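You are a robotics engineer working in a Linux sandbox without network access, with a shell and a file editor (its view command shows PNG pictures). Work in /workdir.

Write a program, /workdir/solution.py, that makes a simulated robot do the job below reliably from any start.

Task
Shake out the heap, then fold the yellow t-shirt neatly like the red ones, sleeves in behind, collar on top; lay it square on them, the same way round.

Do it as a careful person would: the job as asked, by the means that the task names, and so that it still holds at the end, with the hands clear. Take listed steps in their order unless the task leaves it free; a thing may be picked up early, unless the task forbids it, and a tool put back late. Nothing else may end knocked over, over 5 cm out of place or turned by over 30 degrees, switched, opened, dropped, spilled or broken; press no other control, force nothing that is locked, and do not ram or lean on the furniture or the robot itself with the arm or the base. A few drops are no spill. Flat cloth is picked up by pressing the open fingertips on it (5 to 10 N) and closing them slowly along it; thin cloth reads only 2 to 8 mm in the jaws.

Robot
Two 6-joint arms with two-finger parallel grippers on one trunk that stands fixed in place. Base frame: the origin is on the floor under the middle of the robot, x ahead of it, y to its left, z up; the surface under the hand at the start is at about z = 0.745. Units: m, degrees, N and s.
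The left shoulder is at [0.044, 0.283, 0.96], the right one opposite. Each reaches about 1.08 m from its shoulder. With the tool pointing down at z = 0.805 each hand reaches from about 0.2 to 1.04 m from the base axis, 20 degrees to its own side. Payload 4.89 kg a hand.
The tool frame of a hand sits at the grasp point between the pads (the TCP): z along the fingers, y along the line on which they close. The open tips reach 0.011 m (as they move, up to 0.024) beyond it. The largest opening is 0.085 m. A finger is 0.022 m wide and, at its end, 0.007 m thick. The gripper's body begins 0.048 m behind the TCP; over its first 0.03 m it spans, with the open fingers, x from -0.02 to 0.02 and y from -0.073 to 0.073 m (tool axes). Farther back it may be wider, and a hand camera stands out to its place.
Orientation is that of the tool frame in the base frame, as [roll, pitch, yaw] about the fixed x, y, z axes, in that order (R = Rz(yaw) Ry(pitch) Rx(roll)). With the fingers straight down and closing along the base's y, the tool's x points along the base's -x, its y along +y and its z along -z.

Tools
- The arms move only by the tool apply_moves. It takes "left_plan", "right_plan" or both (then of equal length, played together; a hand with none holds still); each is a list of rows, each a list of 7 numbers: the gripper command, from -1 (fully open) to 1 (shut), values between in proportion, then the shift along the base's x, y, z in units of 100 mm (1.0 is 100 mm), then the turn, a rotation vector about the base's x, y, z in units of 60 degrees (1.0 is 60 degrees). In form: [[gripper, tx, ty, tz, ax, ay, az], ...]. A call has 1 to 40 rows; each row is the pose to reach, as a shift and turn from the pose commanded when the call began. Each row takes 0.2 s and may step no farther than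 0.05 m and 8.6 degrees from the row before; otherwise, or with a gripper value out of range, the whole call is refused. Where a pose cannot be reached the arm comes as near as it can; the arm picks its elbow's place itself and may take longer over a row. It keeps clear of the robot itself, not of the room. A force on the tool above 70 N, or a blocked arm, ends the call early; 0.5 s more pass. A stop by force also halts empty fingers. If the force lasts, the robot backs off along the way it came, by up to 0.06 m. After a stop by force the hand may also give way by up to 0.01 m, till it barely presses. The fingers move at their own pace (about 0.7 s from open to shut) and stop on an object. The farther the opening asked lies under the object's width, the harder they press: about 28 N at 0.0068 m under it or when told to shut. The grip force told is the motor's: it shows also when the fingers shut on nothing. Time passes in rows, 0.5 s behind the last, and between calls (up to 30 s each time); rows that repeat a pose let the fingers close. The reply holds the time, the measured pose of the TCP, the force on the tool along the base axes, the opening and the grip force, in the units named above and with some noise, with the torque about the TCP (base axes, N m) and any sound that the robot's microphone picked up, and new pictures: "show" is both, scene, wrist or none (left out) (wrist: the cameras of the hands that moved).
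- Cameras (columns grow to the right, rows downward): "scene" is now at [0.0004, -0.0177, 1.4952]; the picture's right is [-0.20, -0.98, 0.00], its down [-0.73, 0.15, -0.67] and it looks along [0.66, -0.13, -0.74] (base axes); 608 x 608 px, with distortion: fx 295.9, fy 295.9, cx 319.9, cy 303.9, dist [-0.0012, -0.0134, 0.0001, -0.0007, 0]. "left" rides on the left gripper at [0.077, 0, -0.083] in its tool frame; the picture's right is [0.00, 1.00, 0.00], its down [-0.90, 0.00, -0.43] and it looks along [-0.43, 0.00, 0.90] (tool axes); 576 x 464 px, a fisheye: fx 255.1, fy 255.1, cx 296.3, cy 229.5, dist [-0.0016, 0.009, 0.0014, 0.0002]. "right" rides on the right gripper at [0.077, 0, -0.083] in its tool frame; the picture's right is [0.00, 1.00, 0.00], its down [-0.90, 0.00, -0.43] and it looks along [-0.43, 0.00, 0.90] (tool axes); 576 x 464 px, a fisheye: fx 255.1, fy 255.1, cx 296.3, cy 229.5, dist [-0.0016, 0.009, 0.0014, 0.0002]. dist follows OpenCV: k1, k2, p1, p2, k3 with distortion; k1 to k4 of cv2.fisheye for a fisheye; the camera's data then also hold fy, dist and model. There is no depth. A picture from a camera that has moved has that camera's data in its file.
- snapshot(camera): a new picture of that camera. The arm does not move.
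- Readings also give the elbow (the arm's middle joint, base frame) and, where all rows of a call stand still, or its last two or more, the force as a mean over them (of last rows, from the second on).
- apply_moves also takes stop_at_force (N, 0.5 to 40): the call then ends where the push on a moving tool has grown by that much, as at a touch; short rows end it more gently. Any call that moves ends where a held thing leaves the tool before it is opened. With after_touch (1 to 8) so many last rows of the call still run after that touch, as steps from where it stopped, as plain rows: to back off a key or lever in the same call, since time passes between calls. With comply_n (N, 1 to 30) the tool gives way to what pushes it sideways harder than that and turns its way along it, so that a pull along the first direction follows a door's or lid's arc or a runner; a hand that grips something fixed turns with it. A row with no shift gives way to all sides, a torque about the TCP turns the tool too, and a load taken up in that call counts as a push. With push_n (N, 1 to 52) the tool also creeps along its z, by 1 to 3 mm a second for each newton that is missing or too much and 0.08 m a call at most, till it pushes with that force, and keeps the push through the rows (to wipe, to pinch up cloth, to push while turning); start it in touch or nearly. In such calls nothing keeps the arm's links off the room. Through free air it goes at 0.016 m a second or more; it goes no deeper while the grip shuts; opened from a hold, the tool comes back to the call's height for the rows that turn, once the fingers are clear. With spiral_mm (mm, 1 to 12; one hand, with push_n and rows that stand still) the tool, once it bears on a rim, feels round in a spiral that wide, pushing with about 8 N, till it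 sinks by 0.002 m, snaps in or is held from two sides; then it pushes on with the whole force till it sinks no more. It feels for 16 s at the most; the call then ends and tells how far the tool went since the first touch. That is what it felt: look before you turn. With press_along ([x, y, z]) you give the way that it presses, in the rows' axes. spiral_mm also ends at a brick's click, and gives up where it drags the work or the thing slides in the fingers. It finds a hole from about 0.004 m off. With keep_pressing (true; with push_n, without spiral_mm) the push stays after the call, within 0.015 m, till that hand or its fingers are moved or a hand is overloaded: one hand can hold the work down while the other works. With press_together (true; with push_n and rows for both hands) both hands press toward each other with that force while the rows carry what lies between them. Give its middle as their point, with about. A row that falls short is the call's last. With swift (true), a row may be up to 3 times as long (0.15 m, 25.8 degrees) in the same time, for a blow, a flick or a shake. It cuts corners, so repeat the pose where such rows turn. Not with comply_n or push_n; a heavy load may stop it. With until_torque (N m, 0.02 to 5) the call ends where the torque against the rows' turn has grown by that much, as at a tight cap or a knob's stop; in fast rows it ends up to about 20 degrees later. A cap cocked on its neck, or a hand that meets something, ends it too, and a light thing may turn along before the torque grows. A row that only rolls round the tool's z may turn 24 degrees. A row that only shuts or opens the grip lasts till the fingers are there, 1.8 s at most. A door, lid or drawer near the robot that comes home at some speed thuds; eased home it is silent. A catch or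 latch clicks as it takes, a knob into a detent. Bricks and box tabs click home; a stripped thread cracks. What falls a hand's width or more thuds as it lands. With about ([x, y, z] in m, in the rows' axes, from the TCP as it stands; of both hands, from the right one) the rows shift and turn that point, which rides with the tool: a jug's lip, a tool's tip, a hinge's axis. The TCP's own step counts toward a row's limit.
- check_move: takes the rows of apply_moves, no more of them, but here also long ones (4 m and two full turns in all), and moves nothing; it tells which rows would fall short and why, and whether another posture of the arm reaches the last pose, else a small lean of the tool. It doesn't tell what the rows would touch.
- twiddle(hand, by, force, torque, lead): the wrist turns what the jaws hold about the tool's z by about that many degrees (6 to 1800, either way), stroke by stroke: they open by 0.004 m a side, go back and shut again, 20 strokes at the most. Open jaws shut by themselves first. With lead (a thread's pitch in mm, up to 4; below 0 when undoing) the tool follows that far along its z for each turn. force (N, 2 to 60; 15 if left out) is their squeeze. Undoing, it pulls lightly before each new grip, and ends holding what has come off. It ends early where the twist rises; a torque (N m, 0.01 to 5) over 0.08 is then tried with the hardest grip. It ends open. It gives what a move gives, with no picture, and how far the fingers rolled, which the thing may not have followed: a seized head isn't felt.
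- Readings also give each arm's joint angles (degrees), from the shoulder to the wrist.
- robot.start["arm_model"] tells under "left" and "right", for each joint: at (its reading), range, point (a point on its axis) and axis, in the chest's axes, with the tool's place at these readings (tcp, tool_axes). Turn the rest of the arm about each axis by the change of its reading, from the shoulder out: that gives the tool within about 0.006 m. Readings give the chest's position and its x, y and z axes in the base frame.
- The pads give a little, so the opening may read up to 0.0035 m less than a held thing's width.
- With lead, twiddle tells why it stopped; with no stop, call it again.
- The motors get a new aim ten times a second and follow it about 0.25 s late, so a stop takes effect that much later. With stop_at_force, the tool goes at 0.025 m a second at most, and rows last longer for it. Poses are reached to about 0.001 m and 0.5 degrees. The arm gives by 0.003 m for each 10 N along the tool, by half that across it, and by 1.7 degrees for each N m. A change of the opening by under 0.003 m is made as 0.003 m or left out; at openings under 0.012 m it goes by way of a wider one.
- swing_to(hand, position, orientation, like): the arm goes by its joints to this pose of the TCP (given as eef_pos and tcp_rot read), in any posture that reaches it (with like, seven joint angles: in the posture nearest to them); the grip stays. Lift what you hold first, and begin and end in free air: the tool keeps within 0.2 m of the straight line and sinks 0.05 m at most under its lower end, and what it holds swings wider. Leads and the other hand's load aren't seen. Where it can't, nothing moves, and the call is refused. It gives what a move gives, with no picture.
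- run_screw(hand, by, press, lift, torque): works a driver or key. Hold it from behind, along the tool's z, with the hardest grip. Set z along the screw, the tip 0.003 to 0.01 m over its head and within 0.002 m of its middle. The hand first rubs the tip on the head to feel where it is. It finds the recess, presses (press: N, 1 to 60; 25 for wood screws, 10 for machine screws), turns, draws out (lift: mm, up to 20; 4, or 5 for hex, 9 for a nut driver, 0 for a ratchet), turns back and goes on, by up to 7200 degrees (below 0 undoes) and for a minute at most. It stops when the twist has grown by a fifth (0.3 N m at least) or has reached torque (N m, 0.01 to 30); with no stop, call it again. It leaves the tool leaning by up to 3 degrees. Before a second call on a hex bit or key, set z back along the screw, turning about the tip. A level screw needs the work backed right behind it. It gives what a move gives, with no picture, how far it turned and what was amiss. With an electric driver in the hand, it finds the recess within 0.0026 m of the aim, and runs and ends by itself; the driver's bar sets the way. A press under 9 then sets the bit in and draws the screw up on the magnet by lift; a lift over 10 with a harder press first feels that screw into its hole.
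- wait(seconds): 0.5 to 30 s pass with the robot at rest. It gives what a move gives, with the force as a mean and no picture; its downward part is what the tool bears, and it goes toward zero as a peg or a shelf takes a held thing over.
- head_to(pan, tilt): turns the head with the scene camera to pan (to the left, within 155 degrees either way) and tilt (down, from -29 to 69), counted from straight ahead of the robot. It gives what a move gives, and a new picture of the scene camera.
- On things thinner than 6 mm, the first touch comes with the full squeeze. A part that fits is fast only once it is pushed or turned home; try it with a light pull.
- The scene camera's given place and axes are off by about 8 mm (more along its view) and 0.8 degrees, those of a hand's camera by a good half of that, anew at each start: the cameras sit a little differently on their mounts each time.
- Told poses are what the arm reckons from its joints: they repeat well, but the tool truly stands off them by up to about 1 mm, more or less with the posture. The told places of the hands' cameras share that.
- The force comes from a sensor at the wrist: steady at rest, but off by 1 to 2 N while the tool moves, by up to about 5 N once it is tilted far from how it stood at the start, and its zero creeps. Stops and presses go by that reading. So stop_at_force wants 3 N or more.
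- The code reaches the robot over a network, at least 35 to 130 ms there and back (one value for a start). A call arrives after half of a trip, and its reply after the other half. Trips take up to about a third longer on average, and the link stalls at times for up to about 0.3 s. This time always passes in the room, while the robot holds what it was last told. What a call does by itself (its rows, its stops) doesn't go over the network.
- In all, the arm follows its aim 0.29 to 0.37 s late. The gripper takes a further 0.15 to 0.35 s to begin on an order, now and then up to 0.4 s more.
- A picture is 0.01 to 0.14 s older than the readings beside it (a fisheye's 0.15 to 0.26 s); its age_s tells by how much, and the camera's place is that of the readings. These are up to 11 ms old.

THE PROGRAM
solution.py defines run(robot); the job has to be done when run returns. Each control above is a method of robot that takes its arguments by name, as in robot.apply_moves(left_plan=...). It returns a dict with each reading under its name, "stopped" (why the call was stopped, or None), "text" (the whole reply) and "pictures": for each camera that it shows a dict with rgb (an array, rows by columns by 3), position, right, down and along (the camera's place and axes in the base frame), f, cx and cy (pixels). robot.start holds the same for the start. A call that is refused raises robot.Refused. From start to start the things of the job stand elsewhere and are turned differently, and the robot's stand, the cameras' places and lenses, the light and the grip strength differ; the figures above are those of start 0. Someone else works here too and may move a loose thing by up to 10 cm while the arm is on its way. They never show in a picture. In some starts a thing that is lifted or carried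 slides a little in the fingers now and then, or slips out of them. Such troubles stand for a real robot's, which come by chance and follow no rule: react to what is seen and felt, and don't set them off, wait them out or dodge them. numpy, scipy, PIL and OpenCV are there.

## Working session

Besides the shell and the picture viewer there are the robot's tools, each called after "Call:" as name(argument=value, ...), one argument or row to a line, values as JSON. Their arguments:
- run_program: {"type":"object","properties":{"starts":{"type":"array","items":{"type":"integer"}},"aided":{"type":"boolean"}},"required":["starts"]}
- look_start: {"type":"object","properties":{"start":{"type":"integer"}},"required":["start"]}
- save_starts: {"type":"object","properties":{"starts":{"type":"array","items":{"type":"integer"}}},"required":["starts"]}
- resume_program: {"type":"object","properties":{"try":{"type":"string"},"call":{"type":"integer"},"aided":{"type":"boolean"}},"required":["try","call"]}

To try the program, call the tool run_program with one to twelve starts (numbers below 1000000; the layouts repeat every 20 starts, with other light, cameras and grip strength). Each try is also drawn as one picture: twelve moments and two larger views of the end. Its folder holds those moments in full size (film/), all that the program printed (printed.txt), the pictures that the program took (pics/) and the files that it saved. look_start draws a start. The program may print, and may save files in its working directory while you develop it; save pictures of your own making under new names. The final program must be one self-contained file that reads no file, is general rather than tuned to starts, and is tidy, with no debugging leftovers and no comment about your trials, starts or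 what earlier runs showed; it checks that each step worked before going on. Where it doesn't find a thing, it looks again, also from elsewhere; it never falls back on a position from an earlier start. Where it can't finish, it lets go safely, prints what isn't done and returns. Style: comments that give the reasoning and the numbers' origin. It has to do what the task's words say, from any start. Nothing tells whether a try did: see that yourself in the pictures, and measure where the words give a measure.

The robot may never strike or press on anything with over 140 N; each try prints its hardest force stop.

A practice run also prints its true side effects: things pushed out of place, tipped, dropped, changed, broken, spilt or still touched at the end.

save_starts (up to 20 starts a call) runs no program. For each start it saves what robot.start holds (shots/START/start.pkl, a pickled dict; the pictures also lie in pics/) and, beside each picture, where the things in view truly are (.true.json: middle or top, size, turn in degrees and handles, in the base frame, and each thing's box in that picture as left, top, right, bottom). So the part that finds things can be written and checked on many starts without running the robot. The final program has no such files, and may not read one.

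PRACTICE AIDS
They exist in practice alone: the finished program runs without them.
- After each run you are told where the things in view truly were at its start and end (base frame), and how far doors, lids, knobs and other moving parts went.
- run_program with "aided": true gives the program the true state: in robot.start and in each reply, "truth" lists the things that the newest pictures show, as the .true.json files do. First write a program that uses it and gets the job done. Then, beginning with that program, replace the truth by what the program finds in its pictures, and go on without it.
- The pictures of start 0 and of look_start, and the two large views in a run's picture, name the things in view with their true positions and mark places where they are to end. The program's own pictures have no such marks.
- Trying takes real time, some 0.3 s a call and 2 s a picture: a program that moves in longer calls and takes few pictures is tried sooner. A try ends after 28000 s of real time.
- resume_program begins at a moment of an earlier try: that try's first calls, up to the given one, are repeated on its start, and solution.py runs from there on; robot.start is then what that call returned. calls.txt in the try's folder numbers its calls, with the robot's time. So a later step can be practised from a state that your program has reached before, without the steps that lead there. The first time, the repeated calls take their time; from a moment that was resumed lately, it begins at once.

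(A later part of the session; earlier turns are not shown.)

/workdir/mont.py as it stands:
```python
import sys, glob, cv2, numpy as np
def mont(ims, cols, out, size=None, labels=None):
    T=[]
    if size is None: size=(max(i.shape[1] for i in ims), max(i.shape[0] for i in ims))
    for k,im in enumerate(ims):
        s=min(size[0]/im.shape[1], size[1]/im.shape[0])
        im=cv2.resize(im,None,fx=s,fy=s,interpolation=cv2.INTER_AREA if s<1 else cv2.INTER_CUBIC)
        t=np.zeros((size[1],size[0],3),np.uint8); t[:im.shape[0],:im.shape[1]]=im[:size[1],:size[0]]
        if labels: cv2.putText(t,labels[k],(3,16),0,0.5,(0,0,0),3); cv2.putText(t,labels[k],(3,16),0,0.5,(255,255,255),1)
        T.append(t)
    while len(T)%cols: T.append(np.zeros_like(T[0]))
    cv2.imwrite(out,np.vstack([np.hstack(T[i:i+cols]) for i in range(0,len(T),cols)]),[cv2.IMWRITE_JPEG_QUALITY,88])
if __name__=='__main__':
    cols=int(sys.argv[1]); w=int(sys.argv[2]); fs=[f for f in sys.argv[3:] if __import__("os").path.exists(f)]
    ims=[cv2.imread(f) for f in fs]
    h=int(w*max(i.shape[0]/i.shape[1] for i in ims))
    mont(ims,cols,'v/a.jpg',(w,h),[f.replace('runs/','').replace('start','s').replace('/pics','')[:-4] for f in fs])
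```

```bash
cd /workdir && sed -n 321,620p src/f_job.py; cat src/x_dbg.py src/y_var.py src/z_exp.py src/zz.py build.sh ed.py
```

```text
            if strain > TOO_STRAINED:
                grasps = hands.choose([{h: spots[0]} for h in HANDS], then)[0]
                hands.go([{h: self.parked(h) for h in HANDS if h not in grasps}])
            hands.pinch(grasps)
            hands.go(then(grasps), step=0.03)
            if len(grasps) == 2:
                self.sheet.o, self.place, pull = self.sheet.o + pull * out, self.place + pull * out, 0.0
            hands.lay_down({h: at(-0.04 * out, -0.002) for h in grasps}, 0.02)
        raise Spoilt("a side does not stay folded")

    def side_steps(self, sheet, k, grasps, pull=0.0):
        """Outward by `pull`, then half a circle about the fold line, flattened by a fifth so that
        the cloth stays slack."""
        steps = [{} for _ in range(7)]
        for h, g in grasps.items():
            x, y = sheet.xy(g.p)
            line = (FOLD_AT_SLEEVE if y > LENGTH / 2 else FOLD_AT_HEM) + k * SLIDE
            radius = k * x - g.opening / 2 * abs(g.across @ sheet.left) - line
            for step, t in zip(steps, np.arange(7) / 6):
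                p = sheet.at(k * (pull + line + radius * np.cos(np.pi * t) + 0.006 * t + (k * x - line - radius) * (t == 0)), y)
                step[h] = Goal(at(p, TOP + max(0.008, 0.002 + 0.012 * t + 0.8 * radius * np.sin(np.pi * t))), g.across)
        return steps if pull else steps[1:]

    def look_at_strip(self):
        view = self.look_at_shirt()
        strip = fit_sheet(view, self.sheet, LENGTH - 0.07)
        x, y = strip.xy(view.outline(view.shirt)).T
        widths = np.array([np.ptp(x[abs(y - height) < 0.01]) for height in np.linspace(0.025, strip.size[1] - 0.06, 8)])
        note("strip", strip.o, strip.up, strip.size, widths, abs(x).max())  #dbg
        if LENIENT: widths = self.pile.size[0]  #dbg
        if abs(widths - self.pile.size[0]).max() > 0.028 or not self.at_full_length(strip):
            raise Spoilt("the sides are not folded in straight")
        self.sheet = strip
        return view

    def fold_in_half(self):
        hands = self.hands
        view = self.look_at_strip()
        room = min(self.table.uv(self.sheet.at(x, SHOULDER_AT))[0] for x in (-0.09, 0.09))
        if room < 0.01:                            # the outer fingers need the table under them
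            self.tug(0.03 - room)
            view = self.look_at_strip()
        strip, opening = self.sheet, self.opening(0.04)
        shoulders = corner_grasps(strip, view.outline(view.shirt), 1, opening, opening / 2, TOP + 0.001)
        grasps = hands.choose(either_hand(shoulders), lambda grasps: self.half_steps(grasps, 0.07)[3:])[0]
        hands.pinch(grasps)
        pull = min((0, 0.035, 0.07), key=lambda pull: sum(hands.weigh(self.half_steps(grasps, pull))[1:]) + 4 * pull)
        note("  pull", pull)  #dbg
        steps = self.half_steps(grasps, pull)
        self.place = strip.at(0, pull + LENGTH / 4)
        hands.go(steps[:6], step=0.035, show="wrist")
        for h in HANDS:                            # the hem is now in view: aim at where it lies
            end = steps[-1][h].p[:2].copy()
            shift = Grasp(end, strip.up, 0, [(-strip.up, opening + SHORT_OF_HEM)]).aim(hands.picture(h), 0.06) - end
            for step in steps[6:]:
                step[h].p[:2] += shift
        hands.go(steps[6:], step=0.03)
        hands.lay_down({h: at(-0.04 * strip.up, 0) for h in HANDS}, 0.022)

    def tug(self, far):
        """Draws the folded strip back by the middle of its hem."""
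        back = -self.sheet.up
        grasps = self.hands.choose([{"right": Grasp(self.sheet.at(0, 0.015), back, 0.036, [(back, 0.015)])}])[0]
        self.hands.pinch(grasps)
        self.hands.go([{"right": self.hands.moved("right", at(t * far * back, z))} for t, z in ((0.2, 0.012), (1, 0.007))], step=0.02)
        self.hands.lay_down({"right": at(0.03 * back, 0)}, 0.025)
        self.sheet.o = self.sheet.o + far * back
        self.place = self.place + far * back

    def half_steps(self, grasps, pull):
        """The shoulders go up, over, and down on the hem. Where that lies too far for the arms,
        they first go back and higher, which draws the whole strip nearer by `pull`; its sag
        swallows another 0.4 of that."""
        steps = [{} for _ in range(8)]
        for h, g in grasps.items():
            x, y = self.sheet.xy(g.p)
            start, end = y - g.opening / 2 + 1.4 * pull, g.opening + SHORT_OF_HEM + pull
            radius = (start - end) / 2
            for step, a in zip(steps, np.radians([20, 45, 70, 90, 110, 135, 160, 180])):
                along = end + radius * (1 + np.cos(a))
                over = max(0, along - y - 0.4 * pull)
                height = 0.004 + 0.016 * a / np.pi + 0.7 * radius * np.sin(a) + 1.2 * over
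                step[h] = Goal(at(self.sheet.at(x, along - over), TOP + height), g.across)
        return steps

    # ---- stacking

    def check_packet(self, view, slack):
        """The folded shirt, if it is like the red ones; `slack` allows for its lying askew or draped."""
        packet = find_folded(view, view.shirt)
        if packet is None:
            raise Spoilt("the shirt is no packet with the print on top")
        note("packet", packet.o, np.degrees(angle(self.pile.up, packet.up)), packet.size, "out", packet.sticks_out, "fill", packet.fill, "print", packet.print_at)  #dbg
        if (abs(packet.size - self.pile.size).max() > 0.025 + slack or packet.sticks_out > 0.015 + slack
                or packet.fill < 0.925 - 2 * slack or abs(packet.print_at - self.pile.print_at).max() > 0.03 + slack):
            raise Spoilt("the shirt is not folded neatly")
        return packet

    def carry(self):
        hands = self.hands
        view = self.look_at_shirt(TOP + 0.012)
        if dist(self.place, self.pile.o) < 0.25:
            return
        packet = self.check_packet(view, 0.003)
        self.pile, cam = self.look_at_pile(self.pile.o)
        close = View(cam, self.pile.o, 0.14, 0.002, PILE_TOP - 0.006, self.pile.up)
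        self.pile_shape = close.garment(close.red)
        opening = self.opening(0.04)
        corners = dict(zip(HANDS, corner_grasps(packet, view.outline(view.shirt), -1, opening, opening / 2 - 0.003, TOP + 0.002)))
        landing, slant = self.landing(packet, corners["left"])
        note("  landing", self.pile.xy(landing.o), np.degrees(angle(self.pile.up, landing.up)), "slant", np.degrees(slant))  #dbg

        def then(grasps):
            return self.peel_steps(packet, grasps) + self.drape_steps(packet, landing, slant, grasps)

        grasps = hands.choose([corners], then)[0]
        hands.pinch(grasps)
        steps = then(grasps)
        hands.go(steps[:4], step=0.035)
        dbg_snap(self, "hang")  #dbg
        self.place = landing.o
        hands.go(steps[4:6], step=0.025); dbg_snap(self, "drape"); steps = steps[2:]  #dbg
        hands.go(steps[4:], step=0.025)
        if angle(landing.up, self.pile.up) > 0.01:
            hands.lay_down({"left": at(-0.03 * landing.up, 0.012)}, 0.025)
            dbg_snap(self, "swing")  #dbg
            hands.go(self.drape_steps(packet, self.pile, 0, {"right": grasps["right"]})[-1:], step=0.015)
        hands.lay_down({h: at(-0.03 * self.pile.up, 0.012) for h in HANDS if h in hands.holding}, 0.025)

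    def peel_steps(self, packet, grasps):
        """The packet is peeled up by its fold till it hangs higher than the pile."""
        hang = packet.size[1] - grasps["left"].opening + 0.008
        return [{h: Goal(at(g.p + along * packet.up, z), g.across, None, g.lean) for h, g in grasps.items()}
                for along, z in ((0.02, TOP + 0.07), (0.1, TOP + hang - 0.03), (0.15, PILE_TOP + hang + 0.02))]

    def drape_steps(self, packet, landing, slant, grasps):
        """The hanging packet touches down at the landing's far edge, and is laid toward the near one.

        With a slant it hangs tilted by that angle, touches down with its far left corner, and is
        laid obliquely. The left hand then need not reach as far as the place of that corner.
        """
        steps, ahead = [{} for _ in range(5)], turned(landing.up, slant)
        top = max(self.surface(landing.at(x, 0)) for x in (-0.09, 0.09)) + 0.014
        for h, g in grasps.items():
            x, hang = packet.xy(g.p)[0], packet.size[1] - g.opening + 0.008
            end = landing.at(x, g.opening - 0.012 - self.pile.size[1] / 2)
            run = self.pile.size[1] - g.opening + 0.022
            scale = np.cos(slant) + np.sin(slant) * (packet.size[0] / 2 - x) / hang
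            path = ((run, hang + 0.006, 1), (run - 0.005, hang - 0.019, 1), (run - 0.06, hang - 0.074, 0.8), (0.04, 0.051, 0.3), (0, 0, 0))
            for step, (along, height, share) in zip(steps, path):
                turn = angle(packet.up, landing.up) + share * slant
                step[h] = Goal(at(end + scale * along * ahead, top + scale * height), turned(g.across, turn), None,
                               turned(g.lean, turn) - np.degrees(share * slant) * side(ahead))
        return steps

    def landing(self, packet, left):
        """The place nearest to the pile on which the left hand can drape the packet, and the slant.

        The end with the fold may come down to the left, for the right hand to swing it home: drawn
        by that hand's corner, the packet turns about a point 0.27 m ahead of it. A packet that has
        to be towed lies to the pile's left: well up on it, or so far off that a hand fits in between.
        """
        pile = self.pile
        nearer, pivot = unit(ARM_BASE["left"][:2] - pile.o), pile.at(-0.09, 0.17)
        leftward = turned(pile.left, np.clip(angle(pile.left, nearer), -0.25, 0.25))
        swung = [Frame(pivot + turned(pile.o - pivot, -swing) + short * nearer, turned(pile.up, -swing))
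                 for short in (0, 0.01) for swing in np.radians([0, 4, 8, 12, 16])]
        for place in swung + [Frame(pile.o + short * leftward, pile.up) for short in np.r_[0.02:0.155:0.01, 0.27:0.4:0.015]]:
            rated = []
            for slant, turn in itertools.product(np.radians(SLANTS), (0, np.pi)):
                strain, cost = self.hands.weigh(self.drape_steps(packet, place, slant, {"left": left.turned(turn)})[::2])[1:]
                if strain < 1:
                    rated.append((cost + 0.6 * slant, slant))
            if rated:
                return place, min(rated)[1]
        raise Setback("both hands cannot come near the pile")

    def square_up(self):
        """Tows the packet till its edges lie on the pile's."""
        for tows in range(4):
            view = self.look(self.pile.o, PILE_TOP + 0.015)
            self.pile.o, self.pile.up = track_pile(view.cam, PILE_TOP - 0.006, self.pile, self.pile_shape)
            dbg_view("stack", view, None, lines=[self.pile.corners()]); dbg_truth(self.hands, "stack"); note("tracked", self.pile.o, self.pile.up)  #dbg
            if view.area(view.shirt) > 0.02 and dist(view.xy[view.shirt].mean(0), self.pile.o) > 0.2:
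                self.place = view.xy[view.shirt].mean(0)
                view = self.look_at_shirt(TOP + 0.012)
            packet = self.check_packet(view, 0.03)
            self.place = packet.o
            off = abs(self.pile.xy(packet.corners()) - self.pile.xy(self.pile.corners())).max()
            note("  off", off, self.pile.xy(packet.o))  #dbg
            # The task allows 0.025 m. A tow ruffles the packet, and can only mend a shift of the whole.
            if off < 0.024 or abs(self.pile.xy(packet.o)).max() < 0.015 or tows == 3:
                break
            self.tow(packet)
        if LENIENT: return  #dbg
        self.check_packet(view, 0.003)
        if off > 0.027:
            raise Spoilt("the shirt does not lie square on the pile")

    def tow(self, packet):
        """Draws the packet along one of its axes by the middle of the edge that leads."""
        hands, pile = self.hands, self.pile
        way = packet.xy(pile.o)
        axis = np.argmax(abs(way))
        far, out = abs(way[axis]), (packet.left, packet.up)[axis] * np.sign(way[axis])
        opening, inset = 0.05, 0.013               # the outer finger comes down 0.01 m beyond the edge
        turn, arm = angle(packet.up, pile.up), packet.size[axis] / 2 - inset
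        drift = np.clip((pile.o - packet.o) @ side(out), -0.3 * far, 0.3 * far)
        # The packet turns as the line of pull misses its centre of weight, which the sleeves put
        # 0.005 m toward the collar; 0.0088 m2 is its radius of gyration, squared.
        aside = np.clip((drift * arm - 0.0088 * turn) / far, -0.03, 0.03) + 0.005 * packet.up @ side(out)
        hitch = arm * out + aside * side(out)
        # Leaned and shoved inward, the outer finger reaches lower and gets under all the layers.
        z = self.surface(packet.o + hitch + (inset + 0.012) * out) - 0.001
        for lean in (25, 12, 0):
            grasps, strain = hands.choose([{"right": Grasp(packet.o + hitch, out, opening, [(out, inset)], z=z, lean=-lean * out)}])
            if strain < 1:
                break
        grasp = grasps["right"]
        hands.pinch(grasps, 5.0, at(-0.012 * out, 0))
        note("  hitch", hands.reply["right_gripper_width"])  #dbg
        if hands.reply["right_gripper_width"] < 0.005 - 0.001 * axis:      # the upper half alone reads 0.0035 m
            raise Setback("the pinch has not taken all the layers")
        far += max(0, pile.size[axis] - packet.size[axis]) / 2 - 0.012     # a draped packet is yet to lie flat
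        shift = far * out + drift * side(out) + turned(hitch, turn) - hitch
        note("  tow", way, np.degrees(turn), drift, aside, shift)  #dbg

        def towed(t, height):
            return {"right": Goal(at(grasp.p + t * shift, PILE_TOP + height), turned(grasp.across, t * turn), None, grasp.lean, give=20)}

        # Lifted higher, the corners would droop and crease it; lower, it would drag the red shirt along.
        hands.go([towed(0, 0.022), towed(0.2, 0.03 + CLIMB * (z < TOP)), towed(0.6, 0.03 + CLIMB * (z < TOP)), towed(1, 0.022)], step=0.015)
        hands.lay_down({"right": at(0.02 * turned(out, turn), 0.008)}, 0.045)

    # ---- the whole

    def put_down(self):
        """Lowers what the hands still hold: in place if it is low, else on the free end of the table."""
        hands, held = self.hands, sorted(self.hands.holding)
        middle = np.mean([hands.now(h).p for h in held], 0)
        stations = [at(middle, min(middle[2], self.surface(middle[:2]) + 0.04))]
        if middle[2] > TOP + 0.2:
            for h in set(HANDS) - set(held):
                hands.go(hands.rising([h], TOP + 0.15) + [{h: self.parked(h)}])
            self.place = self.site(0.25)
            stations = [at(self.site(0.33), max(middle[2], TOP + 0.35)), at(self.site(0.15), TOP + 0.06)]
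        hands.go([{h: hands.moved(h, p - middle) for h in held} for p in stations])

    def let_go(self):
        hands = self.hands
        moves = [self.put_down] * bool(hands.holding) + [
            lambda: hands.release(HANDS, 0.04),
            lambda: hands.shift({h: max(0, PILE_TOP + 0.12 - hands.now(h).p[2]) * Z for h in HANDS})]
        for move in moves:
            try:
                move()
            except Setback as setback:
                print("While letting go:", setback)

    def work(self):
        steps = [self.survey, self.shake_out, self.lay_flat, self.fold_left_side, self.fold_right_side,
                 self.fold_in_half, self.carry, self.square_up]
        done = 0
        done = [step.__name__ for step in steps].index(getattr(self, "resume_at", "survey"))  #dbg
        for _ in range(MOST_SETBACKS):
            try:
                for step in steps[done:]:
                    self.step = step.__name__; note("STEP", self.step, self.hands.reply["clock"]); dbg_state(self)  #dbg
                    step()
                    done, self.repeats = done + 1, 0
                print("The yellow shirt lies folded on the pile.")
                return
            except (Setback, ValueError) as setback:       # numpy's error where an outline lacks a part
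                print(f"Setback in {steps[done].__name__}: {setback}")
                note("SETBACK", self.step, repr(setback))  #dbg
                self.let_go()
                self.repeats += 1
                if isinstance(setback, Spoilt) or self.repeats > 2:
                    done, self.repeats = min(done, 1), 0
            if self.hands.reply["clock"] > MOST_SECONDS:
                break
        print("Not done:", ", ".join(step.__name__ for step in steps[done:]))


def run(robot):
    Job(robot).work()
import os, re, time
T0 = time.time()
START = int(re.findall(r"start(\d+)", os.getcwd())[-1]) if "start" in os.getcwd() else -1
LOG = open("log.txt", "w") if START >= 0 else None
NPIC = [0]
MAX_CLOCK = 1e9
class Enough(Exception): pass
def note(*a):
    print(*[np.round(x, 3).tolist() if isinstance(x, (np.ndarray, float)) else x for x in a], file=LOG, flush=True)
def dbg_move(s, rows, short):
    L = s.reply; s.calls = getattr(s, "calls", 0) + 1
    note("   mv%d t=%.1f r=%.0f" % (s.calls, L["clock"], time.time() - T0), len(next(iter(rows.values()))), *[(h[0], L[h + "_eef_pos"], np.round(s.now(h).lean).astype(int).tolist(), L[h + "_wrist_force"], L[h + "_gripper_width"]) for h in rows], L["stopped"] or "", "SHORT" if short else "", *["RED %s" % t["centre"][:2] for t in L.get("truth") or [] if "red" in t["name"] and t["centre"][2] > 0.77])
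    if short and not L["stopped"]: note(L["text"])
    if L["clock"] > MAX_CLOCK and not s.holding and not getattr(s, "over", 0):
        s.over = 1; raise Enough()
def dbg_terms(s, keys):
    out = {}
    for n, key in enumerate(keys):
        b = {}
        for h, g in key.items():
            b[h] = posture(h, g.p, tool(g.across, g.lean), s.table)[1]
            for k, v in posture.terms.items():
                if v[0] > out.get(h[0] + k, (0.3,))[0]: out[h[0] + k] = (round(float(v[0]), 1), n)
        if len(b) == 2:
            c = crowding(*b.values())[0, 0]
            if c > out.get("crowd", (0.3,))[0]: out["crowd"] = (round(float(c), 1), n)
    return out
def dbg_strain(s, part, leans, standing):
    P = [posture(h, g.p, tool(g.across, leans[h]), s.table) for h, g in part.items()]
    balls = [p[1] for p in P] + list(standing)
    return float(sum(p[0][0] for p in P) + crowding(*balls)[0, 0])
def dbg_choice(s, r):
    note("  choice", float(r[0]), float(r[2]), list(r[1]), dbg_terms(s, next(iter(r[1].values())).keys[0]), "skew %.1f" % next(iter(r[1].values())).keys[1])
def dbg_view(name, w, mask=None, pts=(), lines=()):
    im = w.rgb[..., ::-1].copy()
    if mask is not None: cv2.drawContours(im, cv2.findContours(mask.astype(np.uint8), cv2.RETR_LIST, 1)[0], -1, (255, 0, 255), 1)
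    for p in pts: cv2.circle(im, tuple(w.pixel(p).round().astype(int).tolist()), 3, (0, 0, 255), 1)
    for l in lines: cv2.polylines(im, [w.pixel(np.array(l)).round().astype(np.int32)], True, (255, 0, 0), 1)
    NPIC[0] += 1
    if LOG: cv2.imwrite("d%02d_%s.png" % (NPIC[0], name), im)
def dbg_truth(s, tag):
    for t in s.reply.get("truth") or []:
        if "yellow" in t["name"]: note("TRUTH", tag, "open", t["lies_open"], "top", t["top_z"], t["own_corners"], t["neck"], "box", t["corners"])
def dbg_end(job):
    try:
        P = job.pile; h = job.hands
        h.go([{"right": Goal(at(P.o + 0.0 * job.table.u, 0.99), -job.table.v, OPEN, give=15)}], show="wrist")
        dbg_view("final", View(h.picture("right"), P.o, 0.22, 0.001, PILE_TOP + 0.015, job.table.u)); dbg_truth(h, "final")
    except Exception as e:
        note("dbg_end", e)
def dbg_snap(job, name, camera="scene"):
    NPIC[0] += 1
    cv2.imwrite("d%02d_%s.png" % (NPIC[0], name), job.robot.snapshot(camera=camera)["pictures"][camera]["rgb"][..., ::-1])
MOST_SETBACKS = 2
MAX_CLOCK = 340
LENIENT = True
import pickle, glob
RUN = int(re.findall(r"runs/(\d+)", os.getcwd())[-1]) if "runs/" in os.getcwd() else -1
def dbg_state(job):
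    if LOG:
        pack = lambda o: (type(o).__name__, vars(o)) if isinstance(o, (Frame, Table)) else (None, o)
        pickle.dump(dict(step=job.step, clock=job.hands.reply["clock"], **{k: pack(getattr(job, k)) for k in "table pile pile_shape sheet place bias".split()}),
                    open("state_%07.1f_%s.pkl" % (job.hands.reply["clock"], job.step), "wb"))
def run(robot):
    job = Job(robot)
    if robot.start["clock"] > 1:
        d = sorted(glob.glob("/workdir/runs/*_start%d/pics/000_scene.png" % START))[0][:-9]
        job.hands.cast = {n: colour_cast(dict(rgb=cv2.imread(d + n + ".png")[..., ::-1])) for n in ("scene", "left", "right")}
        f = sorted(glob.glob("/workdir/runs/*_start%d/state_%07.1f_*.pkl" % (START, robot.start["clock"])))[0]
        s = pickle.load(open(f, "rb")); job.resume_at = s.pop("step"); s.pop("clock"); note("RESUME", f, EXPS.get(RUN))
        for k, (c, v) in s.items():
            if c: o = object.__new__(globals()[c]); vars(o).update(v); v = o
            setattr(job, k, v)
        job.hands.table = job.table
    try:
        job.work()
        dbg_end(job)
    except Enough:
        print("cut short")
EXPS = {}
VARS = {49: dict(CLIMB=0.05), 69: dict(CLIMB=0.09)}
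globals().update(VARS.get(START, {})); globals().update(EXPS.get(RUN, {}))
cd /workdir
cat src/a_base.py src/b_see.py src/c_kin.py src/d_move.py src/e_pinch.py src/f_job.py > /tmp/all.py
grep -v '#dbg$' /tmp/all.py > final.py
cat /tmp/all.py src/x_dbg.py src/y_var.py src/z_exp.py src/zz.py > lib.py
python3 -c "import lib, final" && if [ "$1" = final ]; then cp final.py solution.py; elif [ "$1" = dev ]; then cp lib.py solution.py; fi
def sub(p,a,b):
    p='src/'+p; s=open(p).read(); assert s.count(a)==1,(p,s.count(a),a); open(p,'w').write(s.replace(a,b))
def between(p,a,b,new):
    p='src/'+p; s=open(p).read(); i=s.index(a); j=s.index(b,i); open(p,'w').write(s[:i]+new+s[j:])
```

```bash
cd /workdir && cat dry.py; cat m1.py; cat show.sh; ls runs/030_start38 | tr '\n' ' '; ls runs/030_start38/pics | tr '\n' ' '
```

```text
from lib import *
import lib, pickle, sys
Ls=pickle.load(open('layouts.pkl','rb')); Ls[16]=dict(Ls[18],pile=((0.968,-0.348),heading(np.radians(64))))
class R: pass
def rect(x0,x1,y0,y1):
    xs=np.arange(x0,x1,0.002); ys=np.arange(y0,y1,0.002)
    return np.vstack([np.c_[xs,0*xs+y0],np.c_[xs,0*xs+y1],np.c_[0*ys+x0,ys],np.c_[0*ys+x1,ys]])
LOGS=[]
W=lambda F,q:F.at(q[:,:1],q[:,1:])
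lib.note=lambda *a: LOGS.append(a)
def job(l):
    r=R(); r.start=pickle.load(open(f'shots/{l}/start.pkl','rb')); s=Job(r); s.table=s.hands.table=Table(Ls[l]['o'],Ls[l]['a'])
    s.pile=Frame(*Ls[l]['pile'],np.array([.21,.232])); return s
def rep(tag): a=LOGS[-1]; return '%s %.1f %s %s'%(tag,a[2],a[4],a[5]) if a[2]>0.6 or '0.0' not in a[5] else ''
def one(l):
    s=job(l); T=s.table; H=s.hands; t0=time.time(); out=[l,T.o.round(2),round(np.degrees(T.yaw)),T.uv(s.site(0))[1].round(2)]
    co={"left":Grasp(s.site(0.39,-.16),T.v,.035),"right":Grasp(s.site(0.39,.16),T.v,.035)}
    for hem_u in np.arange(.49,.39,-.015):
        g,st=H.choose([co],lambda g:s.lay_steps(g,-T.u,hem_u))
        if H.weigh(s.lay_steps(g,-T.u,hem_u)[-1:])[1]<0.8: break
    out+=['hem',round(hem_u,3),rep('lay')]
    F=s.sheet=Frame(s.site(hem_u+0.012),-T.u)
    room=T.uv(F.at(-FOLD_AT_HEM,LENGTH/2))[1]-0.012
    for pull in np.linspace(0,room,5):
        D=Frame(F.at(-pull,0),F.up)
        spots=[Grasp(D.at(x-0.015,y),D.left,0.035) for x,y in ((WIDTH/2,0.02),(SLEEVE_END,SLEEVE_AT))]
        if H.choose(either_hand(spots),lambda g:s.side_steps(D,1,g),[0])[1]<1: break
    out+=['spull',round(pull,3),rep('side1')]
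    spots=[Grasp(F.at(-(x-.0145),y),-F.left,.035) for x,y in ((.215,SLEEVE_AT),(.175,.02))]
    g,st=H.choose(either_hand(spots),lambda g:s.side_steps(F,-1,g,pull)); out+=[rep('side-1')]
    F=s.sheet=D
    g,st=H.choose(either_hand(corner_grasps(F,W(F,rect(-.107,.107,0,.465)),1,.04,.02,TOP)),lambda g:s.half_steps(g,0.07)[3:]); out+=[rep('half')]
    pull=min((0,.035,.07),key=lambda p:sum(H.weigh(s.half_steps(g,p))[1:])+4*p); k,w,c=H.weigh(s.half_steps(g,pull)); out+=['pull',pull,round(w,1),dbg_terms(H,k) if w>.6 else '']
    K=Frame(F.at(0,pull+.12),T.u,np.array([.212,.24]))
    co=dict(zip(HANDS,corner_grasps(K,W(K,rect(-.107,.107,-.12,.12)),-1,.04,.017,TOP)))
    S,al=s.landing(K,co['left']); H.choose([co],lambda g:s.peel_steps(K,g)+s.drape_steps(K,S,al,g)); out+=['land',s.pile.xy(S.o).round(3),round(np.degrees(angle(S.up,s.pile.up))),'slant',round(np.degrees(al)),rep('carry'),'t',round(time.time()-t0,1)]
    return ' '.join(str(o) for o in out if not (isinstance(o,str) and not o))
if __name__=='__main__':
    from multiprocessing import Pool
    for r in Pool(2).imap(one,list(map(int,sys.argv[1:]))): print(r)
import sys,glob,cv2
from mont import mont
run=sys.argv[1]; names=sys.argv[2].split(','); ims=[];L=[]
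for s in sys.argv[4:]:
    fs=sorted(glob.glob(f'runs/{run}_start{s}/d*.png'),key=lambda f:int(f.split('/d')[1].split('_')[0]))
    for n in names:
        n,k=n.split(':') if ':' in n else (n,0)
        c=[f for f in fs if f.endswith('_'+n+'.png')]
        f=c[int(k)] if len(c)>max(int(k),-int(k)-1) else fs[0]
        im=cv2.imread(f); m=im.shape[0]; c=int(m*(1-float(sys.argv[3]))/2); ims.append(im[c:m-c,c:m-c]); L.append(f.split('start')[1][:-4])
w=min(400,1900//len(names)); mont(ims,len(names),'v/a.jpg',(w,w),L)
# usage: show.sh RUN "regex" starts...
r=$1; p=$2; shift; shift
for s in "$@"; do echo "== $s"; grep -E "$p" runs/${r}_start$s/log.txt | cut -c1-${W:-150}; done
calls.txt d01_pile.png d02_pile.png d03_shake_out.png d04_aim.png d05_left.png d06_aim.png d07_left.png d08_shake_out.png d09_lay_flat.png d10_aim.png d11_aim.png d12_lay_flat.png d13_fold_left_side.png d14_aim.png d15_aim.png d16_fold_left_side.png d17_fold_right_side.png d18_aim.png d19_aim.png d20_fold_right_side.png d21_fold_in_half.png d22_aim.png d23_aim.png d24_aim.png d25_aim.png d26_carry.png d27_pile.png d28_aim.png d29_aim.png d30_hang.png d31_drape.png d32_swing.png d33_stack.png d34_aim.png d35_stack.png d36_final.png film film.png log.txt pics printed.txt solution.py state_00000.0_survey.pkl state_00014.7_shake_out.pkl state_00073.8_lay_flat.pkl state_00102.8_fold_left_side.pkl state_00127.0_fold_right_side.pkl state_00158.8_fold_in_half.pkl state_00182.4_carry.pkl state_00225.4_square_up.pkl 000_left.json 000_left.png 000_right.json 000_right.png 000_scene.json 000_scene.png 001_left.json 001_left.png 001_right.json 001_right.png 003_left.json 003_left.png 003_right.json 003_right.png 005_left.json 005_left.png 005_right.json 005_right.png 006_left.json 006_left.png 006_right.json 006_right.png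 008_right.json 008_right.png 020_left.json 020_left.png 021_left.json 021_left.png 036_left.json 036_left.png 039_left.json 039_left.png 039_right.json 039_right.png 040_left.json 040_left.png 040_right.json 040_right.png 054_left.json 054_left.png 054_right.json 054_right.png 056_left.json 056_left.png 056_right.json 056_right.png 065_left.json 065_left.png 065_right.json 065_right.png 067_left.json 067_left.png 067_right.json 067_right.png 077_left.json 077_left.png 077_right.json 077_right.png 079_left.json 079_left.png 079_right.json 079_right.png 085_left.json 085_left.png 085_right.json 085_right.png 090_left.json 090_left.png 090_right.json 090_right.png 092_left.json 092_left.png 092_right.json 092_right.png 093_left.json 093_left.png 093_right.json 093_right.png 100_scene.json 100_scene.png 102_scene.json 102_scene.png 106_scene.json 106_scene.png 110_left.json 110_left.png 110_right.json 110_right.png 111_right.json 111_right.png 122_left.json 122_left.png 122_right.json 122_right.png 123_right.json 123_right.png 
```

```bash
cd /workdir && python3 m1.py 030 aim:8,aim:9,aim:10,aim:11,fold_in_half:0,carry:0 1.0 20 22 38 56
```

```text
(no output)
```

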